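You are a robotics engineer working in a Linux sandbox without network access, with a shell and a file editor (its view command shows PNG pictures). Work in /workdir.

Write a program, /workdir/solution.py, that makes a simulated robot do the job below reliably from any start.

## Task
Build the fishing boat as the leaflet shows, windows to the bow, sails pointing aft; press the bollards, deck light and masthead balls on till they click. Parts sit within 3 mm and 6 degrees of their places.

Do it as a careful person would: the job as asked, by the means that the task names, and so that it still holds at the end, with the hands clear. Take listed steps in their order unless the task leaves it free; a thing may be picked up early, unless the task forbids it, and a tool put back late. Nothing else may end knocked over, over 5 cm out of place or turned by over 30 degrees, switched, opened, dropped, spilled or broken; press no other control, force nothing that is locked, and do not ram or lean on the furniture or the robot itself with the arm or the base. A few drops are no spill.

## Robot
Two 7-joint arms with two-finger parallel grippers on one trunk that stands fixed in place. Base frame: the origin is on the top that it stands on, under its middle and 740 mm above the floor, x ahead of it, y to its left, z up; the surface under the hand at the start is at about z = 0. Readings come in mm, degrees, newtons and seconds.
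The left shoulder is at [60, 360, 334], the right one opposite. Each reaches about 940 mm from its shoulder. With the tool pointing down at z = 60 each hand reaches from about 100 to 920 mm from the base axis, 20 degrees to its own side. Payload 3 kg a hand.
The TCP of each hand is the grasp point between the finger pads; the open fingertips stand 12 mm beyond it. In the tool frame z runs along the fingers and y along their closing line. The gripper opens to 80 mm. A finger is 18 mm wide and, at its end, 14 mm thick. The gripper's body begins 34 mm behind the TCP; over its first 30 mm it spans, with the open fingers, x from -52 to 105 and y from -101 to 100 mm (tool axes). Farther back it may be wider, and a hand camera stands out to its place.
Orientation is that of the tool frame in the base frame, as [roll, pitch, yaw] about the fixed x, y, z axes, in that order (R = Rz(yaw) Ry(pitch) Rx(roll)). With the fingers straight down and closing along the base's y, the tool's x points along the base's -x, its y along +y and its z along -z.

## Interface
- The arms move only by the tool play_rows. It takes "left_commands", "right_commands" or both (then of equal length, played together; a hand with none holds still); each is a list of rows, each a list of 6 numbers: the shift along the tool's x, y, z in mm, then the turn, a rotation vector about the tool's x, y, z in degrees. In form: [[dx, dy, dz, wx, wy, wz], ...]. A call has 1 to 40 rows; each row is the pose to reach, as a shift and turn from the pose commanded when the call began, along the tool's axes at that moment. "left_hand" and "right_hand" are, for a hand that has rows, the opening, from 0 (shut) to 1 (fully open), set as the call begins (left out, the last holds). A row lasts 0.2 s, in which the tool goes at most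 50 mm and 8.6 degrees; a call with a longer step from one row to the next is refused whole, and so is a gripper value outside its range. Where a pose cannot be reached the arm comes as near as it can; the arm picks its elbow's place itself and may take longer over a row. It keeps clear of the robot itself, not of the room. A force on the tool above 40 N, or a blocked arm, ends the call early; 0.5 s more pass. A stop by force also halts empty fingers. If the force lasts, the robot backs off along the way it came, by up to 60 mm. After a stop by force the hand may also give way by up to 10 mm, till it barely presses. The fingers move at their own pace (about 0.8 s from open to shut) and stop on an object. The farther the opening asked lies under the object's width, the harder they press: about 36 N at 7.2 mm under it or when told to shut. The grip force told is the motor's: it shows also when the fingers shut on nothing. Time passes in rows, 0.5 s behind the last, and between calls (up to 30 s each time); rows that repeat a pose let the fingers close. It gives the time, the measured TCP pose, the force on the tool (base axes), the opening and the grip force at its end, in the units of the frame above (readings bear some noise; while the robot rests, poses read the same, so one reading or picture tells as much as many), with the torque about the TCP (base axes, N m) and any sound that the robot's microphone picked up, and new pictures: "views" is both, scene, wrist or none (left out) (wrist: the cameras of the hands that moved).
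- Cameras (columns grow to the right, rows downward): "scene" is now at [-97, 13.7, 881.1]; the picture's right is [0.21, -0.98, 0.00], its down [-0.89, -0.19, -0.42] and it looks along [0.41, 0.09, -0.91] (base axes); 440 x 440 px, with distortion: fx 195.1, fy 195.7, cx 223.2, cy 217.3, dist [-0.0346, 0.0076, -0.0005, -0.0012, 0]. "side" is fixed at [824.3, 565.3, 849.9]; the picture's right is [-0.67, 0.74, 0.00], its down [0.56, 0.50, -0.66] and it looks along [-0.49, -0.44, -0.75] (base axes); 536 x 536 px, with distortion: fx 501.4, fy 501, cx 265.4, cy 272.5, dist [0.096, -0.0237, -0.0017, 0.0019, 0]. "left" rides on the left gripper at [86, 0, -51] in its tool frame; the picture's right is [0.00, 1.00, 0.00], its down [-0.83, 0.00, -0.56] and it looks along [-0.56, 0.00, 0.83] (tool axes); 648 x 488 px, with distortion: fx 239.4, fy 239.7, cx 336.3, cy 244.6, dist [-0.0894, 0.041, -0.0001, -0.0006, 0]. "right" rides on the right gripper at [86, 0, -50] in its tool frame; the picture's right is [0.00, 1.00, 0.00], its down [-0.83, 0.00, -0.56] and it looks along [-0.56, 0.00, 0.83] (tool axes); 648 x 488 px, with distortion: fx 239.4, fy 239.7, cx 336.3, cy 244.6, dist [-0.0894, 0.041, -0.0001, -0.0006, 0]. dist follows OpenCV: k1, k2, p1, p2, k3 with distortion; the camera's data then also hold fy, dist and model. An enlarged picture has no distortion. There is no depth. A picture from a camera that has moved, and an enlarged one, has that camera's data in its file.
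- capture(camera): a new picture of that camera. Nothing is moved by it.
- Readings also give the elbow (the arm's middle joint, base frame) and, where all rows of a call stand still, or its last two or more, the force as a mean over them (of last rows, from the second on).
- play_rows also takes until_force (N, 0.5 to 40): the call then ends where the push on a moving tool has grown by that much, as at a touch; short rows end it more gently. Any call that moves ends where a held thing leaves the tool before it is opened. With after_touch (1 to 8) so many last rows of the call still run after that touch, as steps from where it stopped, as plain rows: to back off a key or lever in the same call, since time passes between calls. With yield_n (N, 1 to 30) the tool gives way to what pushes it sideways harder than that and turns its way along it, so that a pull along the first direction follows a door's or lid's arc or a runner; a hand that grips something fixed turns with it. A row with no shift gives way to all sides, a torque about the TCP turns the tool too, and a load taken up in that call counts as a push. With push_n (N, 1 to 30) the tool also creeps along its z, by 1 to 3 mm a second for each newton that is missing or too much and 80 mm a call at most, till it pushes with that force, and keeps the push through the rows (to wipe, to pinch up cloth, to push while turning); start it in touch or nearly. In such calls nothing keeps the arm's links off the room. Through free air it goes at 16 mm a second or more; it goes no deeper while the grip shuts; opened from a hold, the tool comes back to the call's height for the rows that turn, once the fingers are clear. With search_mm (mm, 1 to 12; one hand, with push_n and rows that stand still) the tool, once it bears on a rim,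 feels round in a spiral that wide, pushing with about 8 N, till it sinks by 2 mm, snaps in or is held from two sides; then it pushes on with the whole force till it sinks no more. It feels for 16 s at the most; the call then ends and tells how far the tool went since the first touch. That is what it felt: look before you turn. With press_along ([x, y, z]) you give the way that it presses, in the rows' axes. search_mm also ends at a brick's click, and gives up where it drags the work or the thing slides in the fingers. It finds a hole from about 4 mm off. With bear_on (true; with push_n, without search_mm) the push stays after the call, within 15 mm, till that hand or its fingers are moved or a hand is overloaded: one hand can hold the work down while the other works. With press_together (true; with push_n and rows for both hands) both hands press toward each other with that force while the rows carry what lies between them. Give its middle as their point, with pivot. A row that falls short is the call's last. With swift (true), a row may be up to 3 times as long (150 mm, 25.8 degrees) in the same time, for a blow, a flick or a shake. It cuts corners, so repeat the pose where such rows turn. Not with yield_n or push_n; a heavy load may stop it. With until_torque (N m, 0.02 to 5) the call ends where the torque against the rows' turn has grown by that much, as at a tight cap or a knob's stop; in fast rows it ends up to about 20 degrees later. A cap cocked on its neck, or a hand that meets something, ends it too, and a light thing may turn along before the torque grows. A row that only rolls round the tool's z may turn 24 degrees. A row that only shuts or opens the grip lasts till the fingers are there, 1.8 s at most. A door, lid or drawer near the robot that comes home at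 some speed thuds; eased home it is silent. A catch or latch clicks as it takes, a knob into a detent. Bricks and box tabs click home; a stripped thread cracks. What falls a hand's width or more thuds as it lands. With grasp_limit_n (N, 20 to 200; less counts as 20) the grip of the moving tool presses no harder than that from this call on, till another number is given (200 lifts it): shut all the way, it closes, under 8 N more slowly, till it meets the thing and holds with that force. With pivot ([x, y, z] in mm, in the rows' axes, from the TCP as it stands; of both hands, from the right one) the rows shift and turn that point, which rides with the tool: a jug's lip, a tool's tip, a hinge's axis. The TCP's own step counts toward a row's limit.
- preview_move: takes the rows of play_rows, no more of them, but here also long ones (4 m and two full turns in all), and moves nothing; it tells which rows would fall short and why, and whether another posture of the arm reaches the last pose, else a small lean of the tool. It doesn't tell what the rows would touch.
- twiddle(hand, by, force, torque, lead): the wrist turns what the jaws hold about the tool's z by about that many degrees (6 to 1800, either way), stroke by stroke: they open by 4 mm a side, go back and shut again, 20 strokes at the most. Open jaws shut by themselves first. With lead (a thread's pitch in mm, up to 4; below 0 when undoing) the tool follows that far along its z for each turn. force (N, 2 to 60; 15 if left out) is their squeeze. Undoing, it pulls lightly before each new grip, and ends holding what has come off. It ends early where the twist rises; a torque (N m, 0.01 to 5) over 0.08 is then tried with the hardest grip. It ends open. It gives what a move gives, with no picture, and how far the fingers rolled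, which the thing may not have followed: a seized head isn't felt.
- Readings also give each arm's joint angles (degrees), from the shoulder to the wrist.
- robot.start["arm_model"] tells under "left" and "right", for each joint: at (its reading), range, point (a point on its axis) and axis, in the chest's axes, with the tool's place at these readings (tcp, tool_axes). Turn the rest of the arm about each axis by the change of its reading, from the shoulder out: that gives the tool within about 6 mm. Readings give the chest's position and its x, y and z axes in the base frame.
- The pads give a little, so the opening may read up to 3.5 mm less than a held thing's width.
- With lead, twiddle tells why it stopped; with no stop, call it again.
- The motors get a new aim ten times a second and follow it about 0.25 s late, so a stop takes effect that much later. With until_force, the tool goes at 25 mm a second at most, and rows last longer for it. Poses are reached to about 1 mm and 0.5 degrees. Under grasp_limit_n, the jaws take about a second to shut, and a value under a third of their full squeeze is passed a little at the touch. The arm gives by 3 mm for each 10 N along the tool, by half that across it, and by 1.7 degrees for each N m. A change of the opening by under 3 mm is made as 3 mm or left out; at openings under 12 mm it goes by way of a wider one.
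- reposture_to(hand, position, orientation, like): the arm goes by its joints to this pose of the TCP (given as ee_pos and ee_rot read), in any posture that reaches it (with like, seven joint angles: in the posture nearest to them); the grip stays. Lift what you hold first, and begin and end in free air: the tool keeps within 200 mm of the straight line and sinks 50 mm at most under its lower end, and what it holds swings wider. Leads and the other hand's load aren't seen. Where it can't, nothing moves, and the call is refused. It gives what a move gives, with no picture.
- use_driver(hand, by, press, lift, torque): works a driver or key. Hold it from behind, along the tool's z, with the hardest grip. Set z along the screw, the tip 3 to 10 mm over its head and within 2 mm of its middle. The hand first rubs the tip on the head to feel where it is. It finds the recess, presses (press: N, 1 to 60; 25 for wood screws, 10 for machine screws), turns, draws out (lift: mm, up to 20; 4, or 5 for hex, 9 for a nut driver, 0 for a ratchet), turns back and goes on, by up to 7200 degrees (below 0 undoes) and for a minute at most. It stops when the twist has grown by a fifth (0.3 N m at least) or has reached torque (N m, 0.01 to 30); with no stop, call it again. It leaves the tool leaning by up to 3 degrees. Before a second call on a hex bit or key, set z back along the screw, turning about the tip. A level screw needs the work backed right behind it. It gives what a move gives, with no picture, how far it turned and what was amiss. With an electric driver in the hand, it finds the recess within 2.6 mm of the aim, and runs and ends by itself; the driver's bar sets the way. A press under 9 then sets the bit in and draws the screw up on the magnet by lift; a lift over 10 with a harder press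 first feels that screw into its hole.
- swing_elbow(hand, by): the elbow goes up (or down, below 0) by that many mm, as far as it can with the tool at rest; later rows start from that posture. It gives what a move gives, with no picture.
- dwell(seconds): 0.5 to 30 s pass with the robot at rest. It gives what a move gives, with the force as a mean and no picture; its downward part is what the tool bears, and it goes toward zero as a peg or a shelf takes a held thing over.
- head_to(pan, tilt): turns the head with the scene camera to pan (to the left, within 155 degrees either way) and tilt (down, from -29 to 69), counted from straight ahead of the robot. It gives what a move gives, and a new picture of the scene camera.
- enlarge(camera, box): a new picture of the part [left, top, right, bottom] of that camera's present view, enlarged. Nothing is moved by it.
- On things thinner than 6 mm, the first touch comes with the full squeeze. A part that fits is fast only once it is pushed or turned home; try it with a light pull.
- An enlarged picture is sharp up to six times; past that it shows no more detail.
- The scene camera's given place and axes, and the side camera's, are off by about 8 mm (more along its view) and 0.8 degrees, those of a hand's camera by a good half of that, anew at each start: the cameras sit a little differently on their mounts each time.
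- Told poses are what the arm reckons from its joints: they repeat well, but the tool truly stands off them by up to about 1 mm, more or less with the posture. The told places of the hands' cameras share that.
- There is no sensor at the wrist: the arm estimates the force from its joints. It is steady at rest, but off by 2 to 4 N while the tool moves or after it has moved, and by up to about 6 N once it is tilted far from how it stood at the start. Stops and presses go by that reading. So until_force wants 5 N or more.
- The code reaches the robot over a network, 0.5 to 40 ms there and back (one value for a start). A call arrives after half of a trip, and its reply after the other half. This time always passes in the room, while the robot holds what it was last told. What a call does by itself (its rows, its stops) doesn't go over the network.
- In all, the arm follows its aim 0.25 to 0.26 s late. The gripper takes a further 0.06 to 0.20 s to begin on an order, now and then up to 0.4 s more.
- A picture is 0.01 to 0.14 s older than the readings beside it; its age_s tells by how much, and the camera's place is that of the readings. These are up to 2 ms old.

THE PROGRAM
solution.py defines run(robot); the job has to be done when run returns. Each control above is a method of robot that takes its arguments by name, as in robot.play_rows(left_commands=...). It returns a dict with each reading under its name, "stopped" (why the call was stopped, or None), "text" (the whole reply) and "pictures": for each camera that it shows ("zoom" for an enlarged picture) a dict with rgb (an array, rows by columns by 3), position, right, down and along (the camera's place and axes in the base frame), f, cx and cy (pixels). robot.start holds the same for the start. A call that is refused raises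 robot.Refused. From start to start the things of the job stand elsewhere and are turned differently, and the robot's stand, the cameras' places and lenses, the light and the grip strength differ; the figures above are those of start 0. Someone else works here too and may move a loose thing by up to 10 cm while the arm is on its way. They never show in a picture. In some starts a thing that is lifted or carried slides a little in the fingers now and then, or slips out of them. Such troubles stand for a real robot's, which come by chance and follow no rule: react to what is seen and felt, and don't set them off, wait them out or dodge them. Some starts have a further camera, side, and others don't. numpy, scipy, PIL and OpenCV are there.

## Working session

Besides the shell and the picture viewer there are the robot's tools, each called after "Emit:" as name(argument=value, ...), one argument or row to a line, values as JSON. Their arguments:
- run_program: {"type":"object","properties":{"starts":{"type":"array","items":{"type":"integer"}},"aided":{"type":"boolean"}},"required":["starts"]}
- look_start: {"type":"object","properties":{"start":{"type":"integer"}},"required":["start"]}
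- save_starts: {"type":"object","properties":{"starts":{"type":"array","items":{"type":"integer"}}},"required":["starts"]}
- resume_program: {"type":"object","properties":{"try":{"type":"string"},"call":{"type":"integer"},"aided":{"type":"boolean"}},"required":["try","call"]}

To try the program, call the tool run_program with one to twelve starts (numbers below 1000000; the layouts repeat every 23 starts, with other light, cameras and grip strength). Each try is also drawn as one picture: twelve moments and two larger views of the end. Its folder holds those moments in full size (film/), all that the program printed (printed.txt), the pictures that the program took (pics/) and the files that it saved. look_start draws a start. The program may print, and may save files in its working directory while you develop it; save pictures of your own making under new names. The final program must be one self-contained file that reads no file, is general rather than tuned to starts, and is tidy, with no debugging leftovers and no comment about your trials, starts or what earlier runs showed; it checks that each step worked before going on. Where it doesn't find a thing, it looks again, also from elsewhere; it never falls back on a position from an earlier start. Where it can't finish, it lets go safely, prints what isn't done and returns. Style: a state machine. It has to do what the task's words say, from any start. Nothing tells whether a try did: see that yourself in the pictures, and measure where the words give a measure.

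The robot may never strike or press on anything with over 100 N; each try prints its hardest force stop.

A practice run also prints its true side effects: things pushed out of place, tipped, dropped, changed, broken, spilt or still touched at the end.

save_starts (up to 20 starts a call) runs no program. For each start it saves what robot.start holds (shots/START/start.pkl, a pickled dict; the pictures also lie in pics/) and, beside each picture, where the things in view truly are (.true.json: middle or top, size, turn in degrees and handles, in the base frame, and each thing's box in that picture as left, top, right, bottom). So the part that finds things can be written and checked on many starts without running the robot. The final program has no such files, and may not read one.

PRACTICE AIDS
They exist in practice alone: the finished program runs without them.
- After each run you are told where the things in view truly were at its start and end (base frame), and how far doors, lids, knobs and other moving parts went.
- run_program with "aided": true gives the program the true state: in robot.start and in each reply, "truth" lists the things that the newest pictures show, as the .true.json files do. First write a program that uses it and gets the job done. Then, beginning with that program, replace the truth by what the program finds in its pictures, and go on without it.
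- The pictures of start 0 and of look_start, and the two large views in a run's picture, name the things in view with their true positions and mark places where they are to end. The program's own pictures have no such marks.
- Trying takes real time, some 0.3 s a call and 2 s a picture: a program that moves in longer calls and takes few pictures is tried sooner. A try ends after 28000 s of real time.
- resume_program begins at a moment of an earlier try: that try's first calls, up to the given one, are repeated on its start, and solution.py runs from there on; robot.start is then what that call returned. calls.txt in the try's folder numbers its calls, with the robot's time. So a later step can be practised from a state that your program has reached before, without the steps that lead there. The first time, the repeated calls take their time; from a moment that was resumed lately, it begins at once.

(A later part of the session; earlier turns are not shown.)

View /workdir/v/a.png

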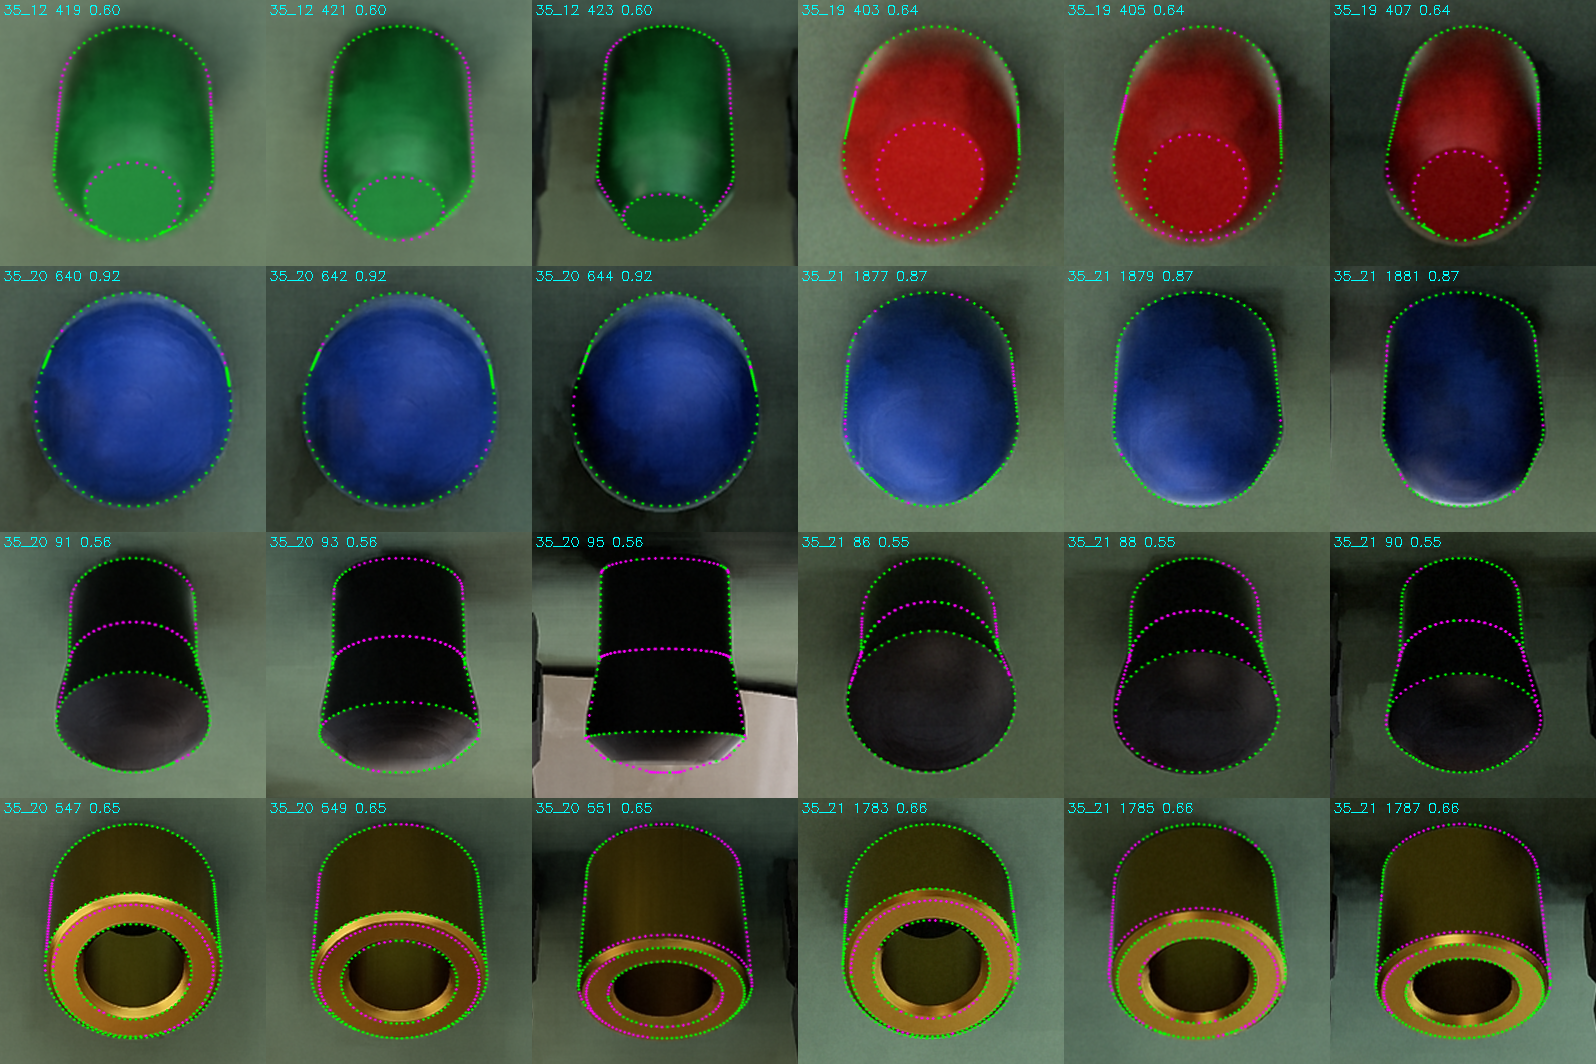

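```bash
cd /workdir && cat > dev/n15.py <<'EOF'
exec(open('/workdir/dev/dl.py').read().replace("D=pickle","#"))
SPEC=dict(
 lamp=(lambda p:Shape([lathe([(p[0],0),(p[1],1.5),(p[1],p[2]),(p[3],p[4]),(p[3]-.5,p[4]+.25)])],step=.6),[6.3,6.5,12.4,4,16.6],[.15,.08,.4,.15,.15]),
 ball=(lambda p:Shape([lathe([(p[0],0),(p[1],p[7]),(p[1],p[2]),(p[3],14.2),(p[6],15.8),(p[4],p[5])])],step=.6),[7.2,7.4,10.4,5.7,1.5,16.6,3.5,1.5],[.15,.08,.4,.15,.5,.15,.3,.6]),
 bollard=(lambda p:Shape([lathe([(p[0],0),(p[1],1.5),(p[1],11)]),lathe([(p[2],5.5),(p[3],p[4]),(p[5],17),(p[6],p[7])])],step=.6),[6.3,6.4,5.95,7.5,15.4,5.8,1.5,18.1],[.15,.08,.15,.08,.2,.3,.6,.15]))
for key in A:
    shape,p,steps=SPEC[key]; p=np.array(p,float)
    G_=pickle.load(open(f'/tmp/views_{key}.pkl','rb'))[:18]; U=[]
    for g in G_:
        vs=[view_of(d) for d in g]
        for v in vs: v._hsv=None
        U.append(dict(v=vs,P=g[0]['P']))
    def score(p,keep=False):
        S=shape(p); t=[]
        for d in U:
            P,sh=refine(d['v'],S,d['P'],(1,1,.7,0,0,0),(6,4,2,2) if keep else (3,2),about=S.middle)
            if keep: d['P']=P
            t.append(sh)
        return np.mean(t)
    score(p,1); best=score(p); _print(key,best)
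    for it in range(3):
        for k,st in enumerate(steps):
            for sgn in (1,-1):
                while True:
                    q=p.copy(); q[k]+=sgn*st/(1+.5*it)
                    if q[k]<.3: break
                    s=score(q)
                    if s>best+.0005: p,best=q,s
                    else: break
        score(p,1); best=score(p)
    _print(np.round(p,2).tolist(),best,'z',np.mean([d['P'][2,3] for d in U]).round(2),flush=True)
EOF
python3 dev/n15.py lamp ball bollard
```

```text
lamp 0.6947642484025393
[6.52, 6.41, 12.8, 3.75, 16.68] 0.745453775696139 z 0.35
ball 0.7706155593941868
[7.35, 7.43, 10.4, 5.6, 1.0, 16.5, 2.9, 1.9] 0.8115979791103715 z 0.11
bollard 0.6844708986783637
[6.3, 6.08, 6.1, 7.53, 15.63, 6.1, 1.5, 18.1] 0.7297755519791876 z 0.09
```

```bash
cd /workdir && python3 - <<'EOF'
s=open('dev/n15.py').read()
s=s.replace("for key in A:","SPEC['bollard']=(lambda p:Shape([lathe([(p[0],0),(p[1],11)]),lathe([(p[2],2),(p[3],p[4]),(p[5],17),(p[6],p[7])])],step=.6),[6.4,5.7,5.6,7.53,15.6,6.1,1.5,18.1],[.1,.15,.15,.08,.2,.3,.6,.15])\nfor key in A:")
open('dev/n15.py','w').write(s)
EOF
python3 dev/n15.py bollard
```

```text
bollard 0.7061662217620299
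[6.37, 6.02, 5.65, 7.57, 15.47, 5.8, 1.1, 18.1] 0.7267564246312875 z 0.22
```

```bash
cd /workdir && cat > /tmp/e6.py <<'EOF'
import sys; sys.path.insert(0,'dev'); from ed import *
sub('d_kit.py','''    return Kind(Shape([lathe([(6.5, 0), (6.5, 12.4), (3.8, 16.7)])], step=0.6), (colour,),
                widths=(13,), holds=(10.5,), grippable=(0, 12))''','''    return Kind(Shape([lathe([(6.45, 0), (6.45, 12.9), (3.75, 16.8), (3.2, 17)])], [circle(3.6, 0)], step=0.6),
                (colour,), widths=(13,), holds=(10.5,), grippable=(0, 12))''')
sub('d_kit.py','''BOLLARD = Kind(Shape([lathe([(6.4, 0), (6.4, 8.3)]), lathe([(6.4, 8.3), (7.5, 15.4), (5.8, 17), (1.5, 18.2)])],
                     step=0.6),''','''BOLLARD = Kind(Shape([lathe([(6.35, 0), (6, 11)]), lathe([(5.65, 2), (7.55, 15.5), (5.9, 17), (1.2, 18.2)])],
                     [circle(3.95, 0)], step=0.6),''')
sub('d_kit.py','''BALL = Kind(Shape([lathe([(7.4, 0), (7.4, 10.4), (5.7, 14.2), (2, 16.5)])], step=0.6), ("blue",),
            widths=(15,),''','''BALL = Kind(Shape([lathe([(7.4, 0), (7.4, 10.4), (5.6, 14.2), (2.9, 15.9), (1, 16.6)])], [circle(3.95, 0)], step=0.6),
            ("blue",), widths=(15,),''')
# press: end at a stop by force
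sub('h_hand.py','''        self.play([[*(shift @ self.pose[:3, :3]), 0.0, 0.0, 0.0]])
''','''        """Moves the aim by a shift in the base frame; tells whether the robot stopped, and gave way, instead."""
        return self.play([[*(shift @ self.pose[:3, :3]), 0.0, 0.0, 0.0]])["stopped"]
''')
sub('h_hand.py','''            self.jog([*(0.15 * push[:2]), -PRESS_STEP])
''','''            if self.jog([*(0.15 * push[:2]), -PRESS_STEP]):
                return
''')
sub('j_builder.py','''self.height() + 1.2)''','''self.height() + 0.6)''')
sub('j_builder.py','''GENTLE_PRESS, 13)''','''GENTLE_PRESS, 12 + max(self.faults()[0], 0))''')
EOF
python3 /tmp/e6.py; bash dev/seg.sh 35_21 455 560 | grep -v "next_target\|== search\|STRANGER\|NONE" | cut -c1-160 | head -90
```

```text
[455] r rows1 [0.2 0.1 1.4 0 0. 0 ] -> [285.1, 126.6, 196.4] F [-0.2, 2.3, 0.4] w 8.9 31.5
[456] r rows1 [0.3 0.1 1.4 0 0. 0 ] -> [285.3, 127.0, 196.4] F [0.4, 2.1, 4.6] w 8.9 32.0
[457] r rows1 [0.3 0 1.4 0 0. 0 ] -> [285.7, 127.8, 196.5] F [0.4, 2.1, 6.4] w 8.9 31.6
[458] r rows1 [0.3 0 1.4 0 0. 0 ] -> [285.7, 127.5, 196.4] F [-0.4, 1.9, 7.4] w 8.9 32.0
[459] r rows1 [0.4 0.1 1.3 0 0. 0 ] -> [285.4, 127.8, 196.4] F [-0.4, 1.2, 11.8] w 8.9 32.1
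[460] r rows1 [0.5 0.1 1.3 0 0. 0 ] -> [285.5, 128.3, 196.4] F [0.6, 2.0, 14.3] w 8.9 31.4
[461] r rows1 [-1.8 0 -6.5 0 0. 0 ] -> [285.0, 127.7, 196.4] F [1.1, 0.9, 3.0] w 8.9 31.7
[462] measure_grip: [0, 0, 0, 0, 0.2, 0] share 0.49 0.56 part (285.14 127.32 80.75 | yaw 75.2 lean 0.2)
[462] == lift_off aft mast t=610 m301
[463] r rows4 [-11. -0.1 -40.3 0 0. 0 ] -> [284.5, 126.7, 236.7] F [0.6, 0.3, -1.1] w 8.9 31.9
[463] == sight aft mast t=613 m301
[465] measure_seat: (284.98 126.03 62.27 | yaw -90.1 lean 0) hull (284.79 -9.56 0.24 | yaw -90.1 lean 0)
[465] == aim aft mast t=613 m301
[466] r rows3 [ 4.2 -0.6 20.6 -0.1 -0.2 0 ] uf=14 -> [285.6, 127.6, 215.5] F [-0.2, 0.5, -1.8] w 8.9 32.2
[467] measure_grip: [0, 0, 0, 0, 0.1, 0] share 0.50 0.58 part (285.26 127.44 99.88 | yaw 75.2 lean 0.1)
[467] == set_on aft mast t=615 m301
[468] r rows5 [ 1.9 0 6.9 0 0. 0 ] uf=7 -> [285.7, 128.0, 208.6] F [0.2, 1.5, -3.0] w 8.9 31.8
[469] r rows8 [ 7.9 0 29. 0 0. 0 ] uf=7 -> [285.8, 128.4, 196.2] F [0, 2.4, -0.1] w 8.9 31.9 stopped in row 6 (right hand): the force on the tool changed by as 
[470] r rows1 [0.1 0 1.4 0 0. 0 ] -> [285.8, 128.4, 196.2] F [0, 2.1, 1.5] w 8.9 32.3
[471] r rows1 [0.1 0 1.4 0 0. 0 ] -> [286.0, 128.7, 196.2] F [-0.6, 1.1, 4.9] w 8.9 32.1
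[472] r rows1 [0.3 0.1 1.4 0 0. 0 ] -> [286.0, 128.8, 196.2] F [-1.2, -0.2, 6.7] w 8.9 31.5
[473] r rows1 [0.5 0.1 1.3 0 0. 0 ] -> [286.0, 128.8, 196.2] F [-1.8, -1.0, 9.1] w 8.9 31.8
[474] r rows1 [0.6 0.2 1.3 0 0. 0 ] -> [285.9, 128.8, 196.2] F [0.1, 1.1, 12.2] w 8.9 32.1
[475] r rows1 [ 0.3 0 1.4 0 0. 0 ] -> [285.9, 128.8, 196.2] F [-0.3, 0.4, 14.2] w 8.9 32.7
[476] r rows1 [-1.8 0 -6.5 0 0. 0 ] -> [285.5, 128.5, 196.2] F [0.3, 2.4, 2.1] w 8.9 32.4
[477] measure_grip: [0, 0, 0, 0.1, 0.2, 0] share 0.49 0.57 part (285.63 128.40 80.49 | yaw 75.2 lean 0.1)
[477] == lift_off aft mast t=627 m301
[478] r rows4 [-10.9 0.1 -39.3 0 0. 0 ] -> [285.7, 128.2, 235.3] F [1.4, 0.8, -2.0] w 8.9 32.1
[478] == sight aft mast t=630 m301
[480] measure_seat: (284.98 126.21 62.33 | yaw -90 lean 0) hull (284.90 -9.37 0.31 | yaw -90 lean 0)
[480] == aim aft mast t=630 m301
[481] r rows3 [ 8.7 0.2 17.5 0.1 -0.1 0 ] uf=14 -> [284.4, 125.1, 216.1] F [-0.1, 0.4, -1.8] w 8.9 31.3
[482] measure_grip: [0, -0.1, 0, -0.2, 0, 0] share 0.49 0.56 part (284.48 124.47 100.58 | yaw 75.2 lean 0.1)
[482] == set_on aft mast t=632 m301
[483] r rows6 [ 2.1 0 7.5 0 0. 0 ] uf=7 -> [284.2, 125.4, 208.1] F [0.9, 1.8, -2.7] w 8.9 31.6
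[484] r rows8 [ 7.8 0 28.5 0 0. 0 ] uf=7 -> [284.9, 125.9, 196.1] F [0.8, 1.7, -2.0] w 8.9 31.8 stopped in row 6 (right hand): the force on the tool changed by 
[485] r rows1 [ 0.2 -0.1 1.4 0 0. 0 ] -> [285.0, 125.5, 196.1] F [0.2, 1.3, 0.7] w 8.9 32.0
[486] r rows1 [ 0.2 0 1.4 0 0. 0 ] -> [285.1, 125.6, 196.1] F [-0.2, 1.3, 2.9] w 8.9 32.3
[487] r rows1 [0.2 0 1.4 0 0. 0 ] -> [285.4, 126.4, 196.0] F [-0.1, 0, 6.4] w 8.9 31.4
[488] r rows1 [ 0.4 0 1.3 0 0. 0 ] -> [285.1, 126.2, 196.0] F [0.4, 0.1, 7.7] w 8.9 31.8
[489] r rows1 [ 0.4 -0.1 1.3 0 0. 0 ] -> [285.7, 126.5, 195.8] F [0.2, -0.4, 11.1] w 8.9 32.0
[490] r rows1 [ 0.5 -0.1 1.3 0 0. 0 ] -> [285.6, 126.8, 195.8] F [0.5, -0.4, 12.9] w 8.9 32.4
[491] r rows1 [ 0.5 -0.1 1.3 0 0. 0 ] -> [285.6, 126.4, 195.8] F [0.8, 0.8, 15.4] w 8.9 32.6
[492] r rows1 [-2.1 0 -7.3 0 0. 0 ] -> [285.1, 125.5, 195.5] F [1.5, 0.9, 1.2] w 8.9 32.0
[493] measure_grip: [-1.0, 0.1, 5.0, 0.1, 0.7, 0] share 0.47 0.58 part (284.75 123.00 85.41 | yaw 75.3 lean 0.6)
[493] == lift_off aft mast t=644 m301
[494] r rows4 [-10.6 0.1 -37.7 0 0. 0 ] -> [284.5, 126.0, 233.2] F [-0.5, 1.2, -3.7] w 8.9 31.6
[494] == sight aft mast t=648 m301
[496] measure_seat: (284.92 126.12 62.35 | yaw -90 lean 0) hull (284.80 -9.47 0.33 | yaw -90 lean 0)
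[496] == aim aft mast t=648 m301
[497] r rows3 [ 4.1 1.3 21.8 0 -0.8 0 ] uf=14 -> [283.7, 127.4, 211.0] F [1.5, 0.1, -1.9] w 8.9 31.9
[498] measure_grip: [0, -0.1, 0, -0.3, 0, 0] share 0.56 0.56 part (284.55 125.78 100.36 | yaw 75.3 lean 0.7)
[498] == set_on aft mast t=650 m301
[499] r rows6 [2.1 0 7.2 0 0. 0 ] uf=7 -> [284.2, 127.5, 203.2] F [0.1, 1.8, -2.9] w 8.9 32.1
[500] r rows8 [ 8.2 -0.1 28.4 0 0. 0 ] uf=7 -> [284.7, 127.8, 195.6] F [2.2, 0.5, 0] w 8.9 32.6 stopped in row 4 (right hand): the force on the tool changed by 
[501] r rows1 [ 0.3 -0.1 1.4 0 0. 0 ] -> [284.3, 127.7, 195.6] F [2.1, 1.0, 1.6] w 8.9 31.9
[502] r rows1 [ 0.2 -0.1 1.4 0 0. 0 ] -> [284.5, 127.9, 195.6] F [1.5, 0.8, 4.5] w 8.9 32.1
[503] r rows1 [0.3 0 1.4 0 0. 0 ] -> [284.9, 128.3, 195.6] F [0.6, 1.1, 6.4] w 8.9 32.1
[504] r rows1 [0.3 0.2 1.4 0 0. 0 ] -> [284.7, 128.4, 195.5] F [1.8, 0.1, 8.7] w 8.9 32.1
[505] r rows1 [ 0.4 0 1.3 0 0. 0 ] -> [284.6, 128.5, 195.5] F [1.0, 0.9, 11.8] w 8.9 31.6
[506] r rows1 [0.3 0.1 1.4 0 0. 0 ] -> [284.9, 128.6, 195.4] F [1.4, -2.4, 14.4] w 8.9 31.3
[507] r rows1 [-1.9 0 -6.3 0 0. 0 ] -> [284.2, 127.9, 195.4] F [1.1, 1.6, 2.0] w 8.9 32.2
[508] measure_grip: [0, 0, 0, -0.1, 0, 0] share 0.56 0.56 part (284.75 126.57 85.01 | yaw 75.3 lean 0.4)
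[508] == lift_off aft mast t=661 m301
[509] r rows4 [-10.6 0.1 -35.9 0 0. 0 ] -> [283.7, 127.9, 231.5] F [0.7, 0.5, -1.8] w 8.9 31.7
[509] == sight aft mast t=665 m301
[511] measure_seat: (284.94 126.17 62.34 | yaw -90 lean 0) hull (284.81 -9.43 0.33 | yaw -90 lean 0)
[511] == aim aft mast t=665 m301
[512] r rows3 [ 6. -3.5 19.4 -0.2 -0.1 0.1] uf=14 -> [286.9, 127.3, 210.8] F [0.1, 0.3, -1.9] w 8.9 32.0
[513] measure_grip: [0, 0.3, 0, 0.5, 0.1, 0] share 0.57 0.57 part (285.81 126.01 100.43 | yaw 75.2 lean 0.3)
[513] == set_on aft mast t=667 m301
[514] r rows6 [ 2.1 0 7.3 0 0. 0 ] uf=7 -> [286.8, 127.4, 203.4] F [0.8, 2.9, -1.7] w 8.9 32.2
[515] r rows8 [ 8.3 -0.1 28.6 0 0. 0 ] uf=7 -> [286.8, 128.0, 195.4] F [-0.7, 1.8, -1.0] w 8.9 32.1 stopped in row 5 (right hand): the force on the tool changed
[516] r rows1 [0.2 0.2 1.4 0 0. 0 ] -> [286.8, 128.1, 195.4] F [-0.8, 1.6, 1.2] w 8.9 32.1
[517] r rows1 [0.2 0.2 1.4 0 0. 0 ] -> [286.9, 128.2, 195.4] F [-1.4, 0.7, 4.7] w 8.9 32.4
[518] r rows1 [0.4 0.2 1.3 0 0. 0 ] -> [286.8, 128.3, 195.4] F [-2.0, 0, 7.0] w 8.9 31.8
[519] r rows1 [0.5 0.3 1.3 0 0. 0 ] -> [286.7, 128.4, 195.4] F [-2.7, -0.6, 9.0] w 8.9 31.9
[520] r rows1 [0.6 0.4 1.3 0 0. 0 ] -> [286.6, 128.6, 195.3] F [-1.0, 0.6, 12.3] w 8.9 32.1
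[521] r rows1 [0.4 0.2 1.3 0 0. 0 ] -> [286.5, 128.7, 195.3] F [-1.2, -0.3, 14.3] w 8.9 32.5
[522] r rows1 [-1.9 0 -6.4 0 0. 0 ] -> [285.9, 128.0, 195.4] F [-0.1, 1.5, 1.2] w 8.9 31.9
[523] measure_grip: [2.5, -0.1, 9.5, 0, 0.8, 0] share 0.57 0.72 part (285.59 128.00 94.37 | yaw 75.2 lean 0.7)
[523] == lift_off aft mast t=678 m301
[524] r rows3 [-10.1 0.1 -34.3 0 0. 0 ] -> [285.3, 127.7, 229.3] F [0.2, -0.1, -2.9] w 8.9 31.7
[524] == sight aft mast t=681 m301
[526] measure_seat: (285.09 126.27 62.31 | yaw -90 lean 0) hull (285.04 -9.32 0.30 | yaw -90 lean 0)
[526] == aim aft mast t=681 m301
[527] r rows4 [ 7.4 -0.3 27.6 0.2 -1. -0.1] uf=14 -> [286.3, 128.2, 201.3] F [0.4, 0.4, -1.8] w 8.9 32.1
[528] measure_grip: [0, 0, 0, 0.1, 0.2, 0] share 0.72 0.72 part (286.26 129.10 100.26 | yaw 75.2 lean 0.2)
[529] r rows3 [ -8.5 0.1 -27.3 0 0. 0 ] -> [286.0, 128.3, 229.6] F [0.5, 0.9, -1.3] w 8.9 32.4
[529] == plan aft mast t=686 m301
```

```bash
cd /workdir && ls && wc -l src/*.py && python3 dev/lint.py && mkdir -p bak/src_17 && cp src/*.py bak/src_17/ && ls runs | tail -30 && df -h . | tail -1
```

```text
bak
build.py
dev
mont.py
pics
runs
shots
solution.py
src
start0
v
    99 src/a_geometry.py
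   151 src/b_shapes.py
   255 src/c_vision.py
   212 src/d_kit.py
   173 src/e_arm.py
   255 src/f_world.py
   412 src/g_plan.py
   230 src/h_hand.py
    21 src/head.py
   573 src/i_scout.py
   576 src/j_builder.py
  2957 total
unused top []
032_start14
032_start19
032_start62
032_start7
032_start8
033_start22
034_start15
034_start22
034_start56
034_start62
034_start63
034_start64
034_start68
034_start70
034_start73
034_start74
034_start75
034_start77
035_start11
035_start12
035_start19
035_start20
035_start21
035_start22
035_start3
035_start63
035_start73
035_start86
035_start9
035_start96
/dev/vda        252G  5.4G   76G   7% /
```

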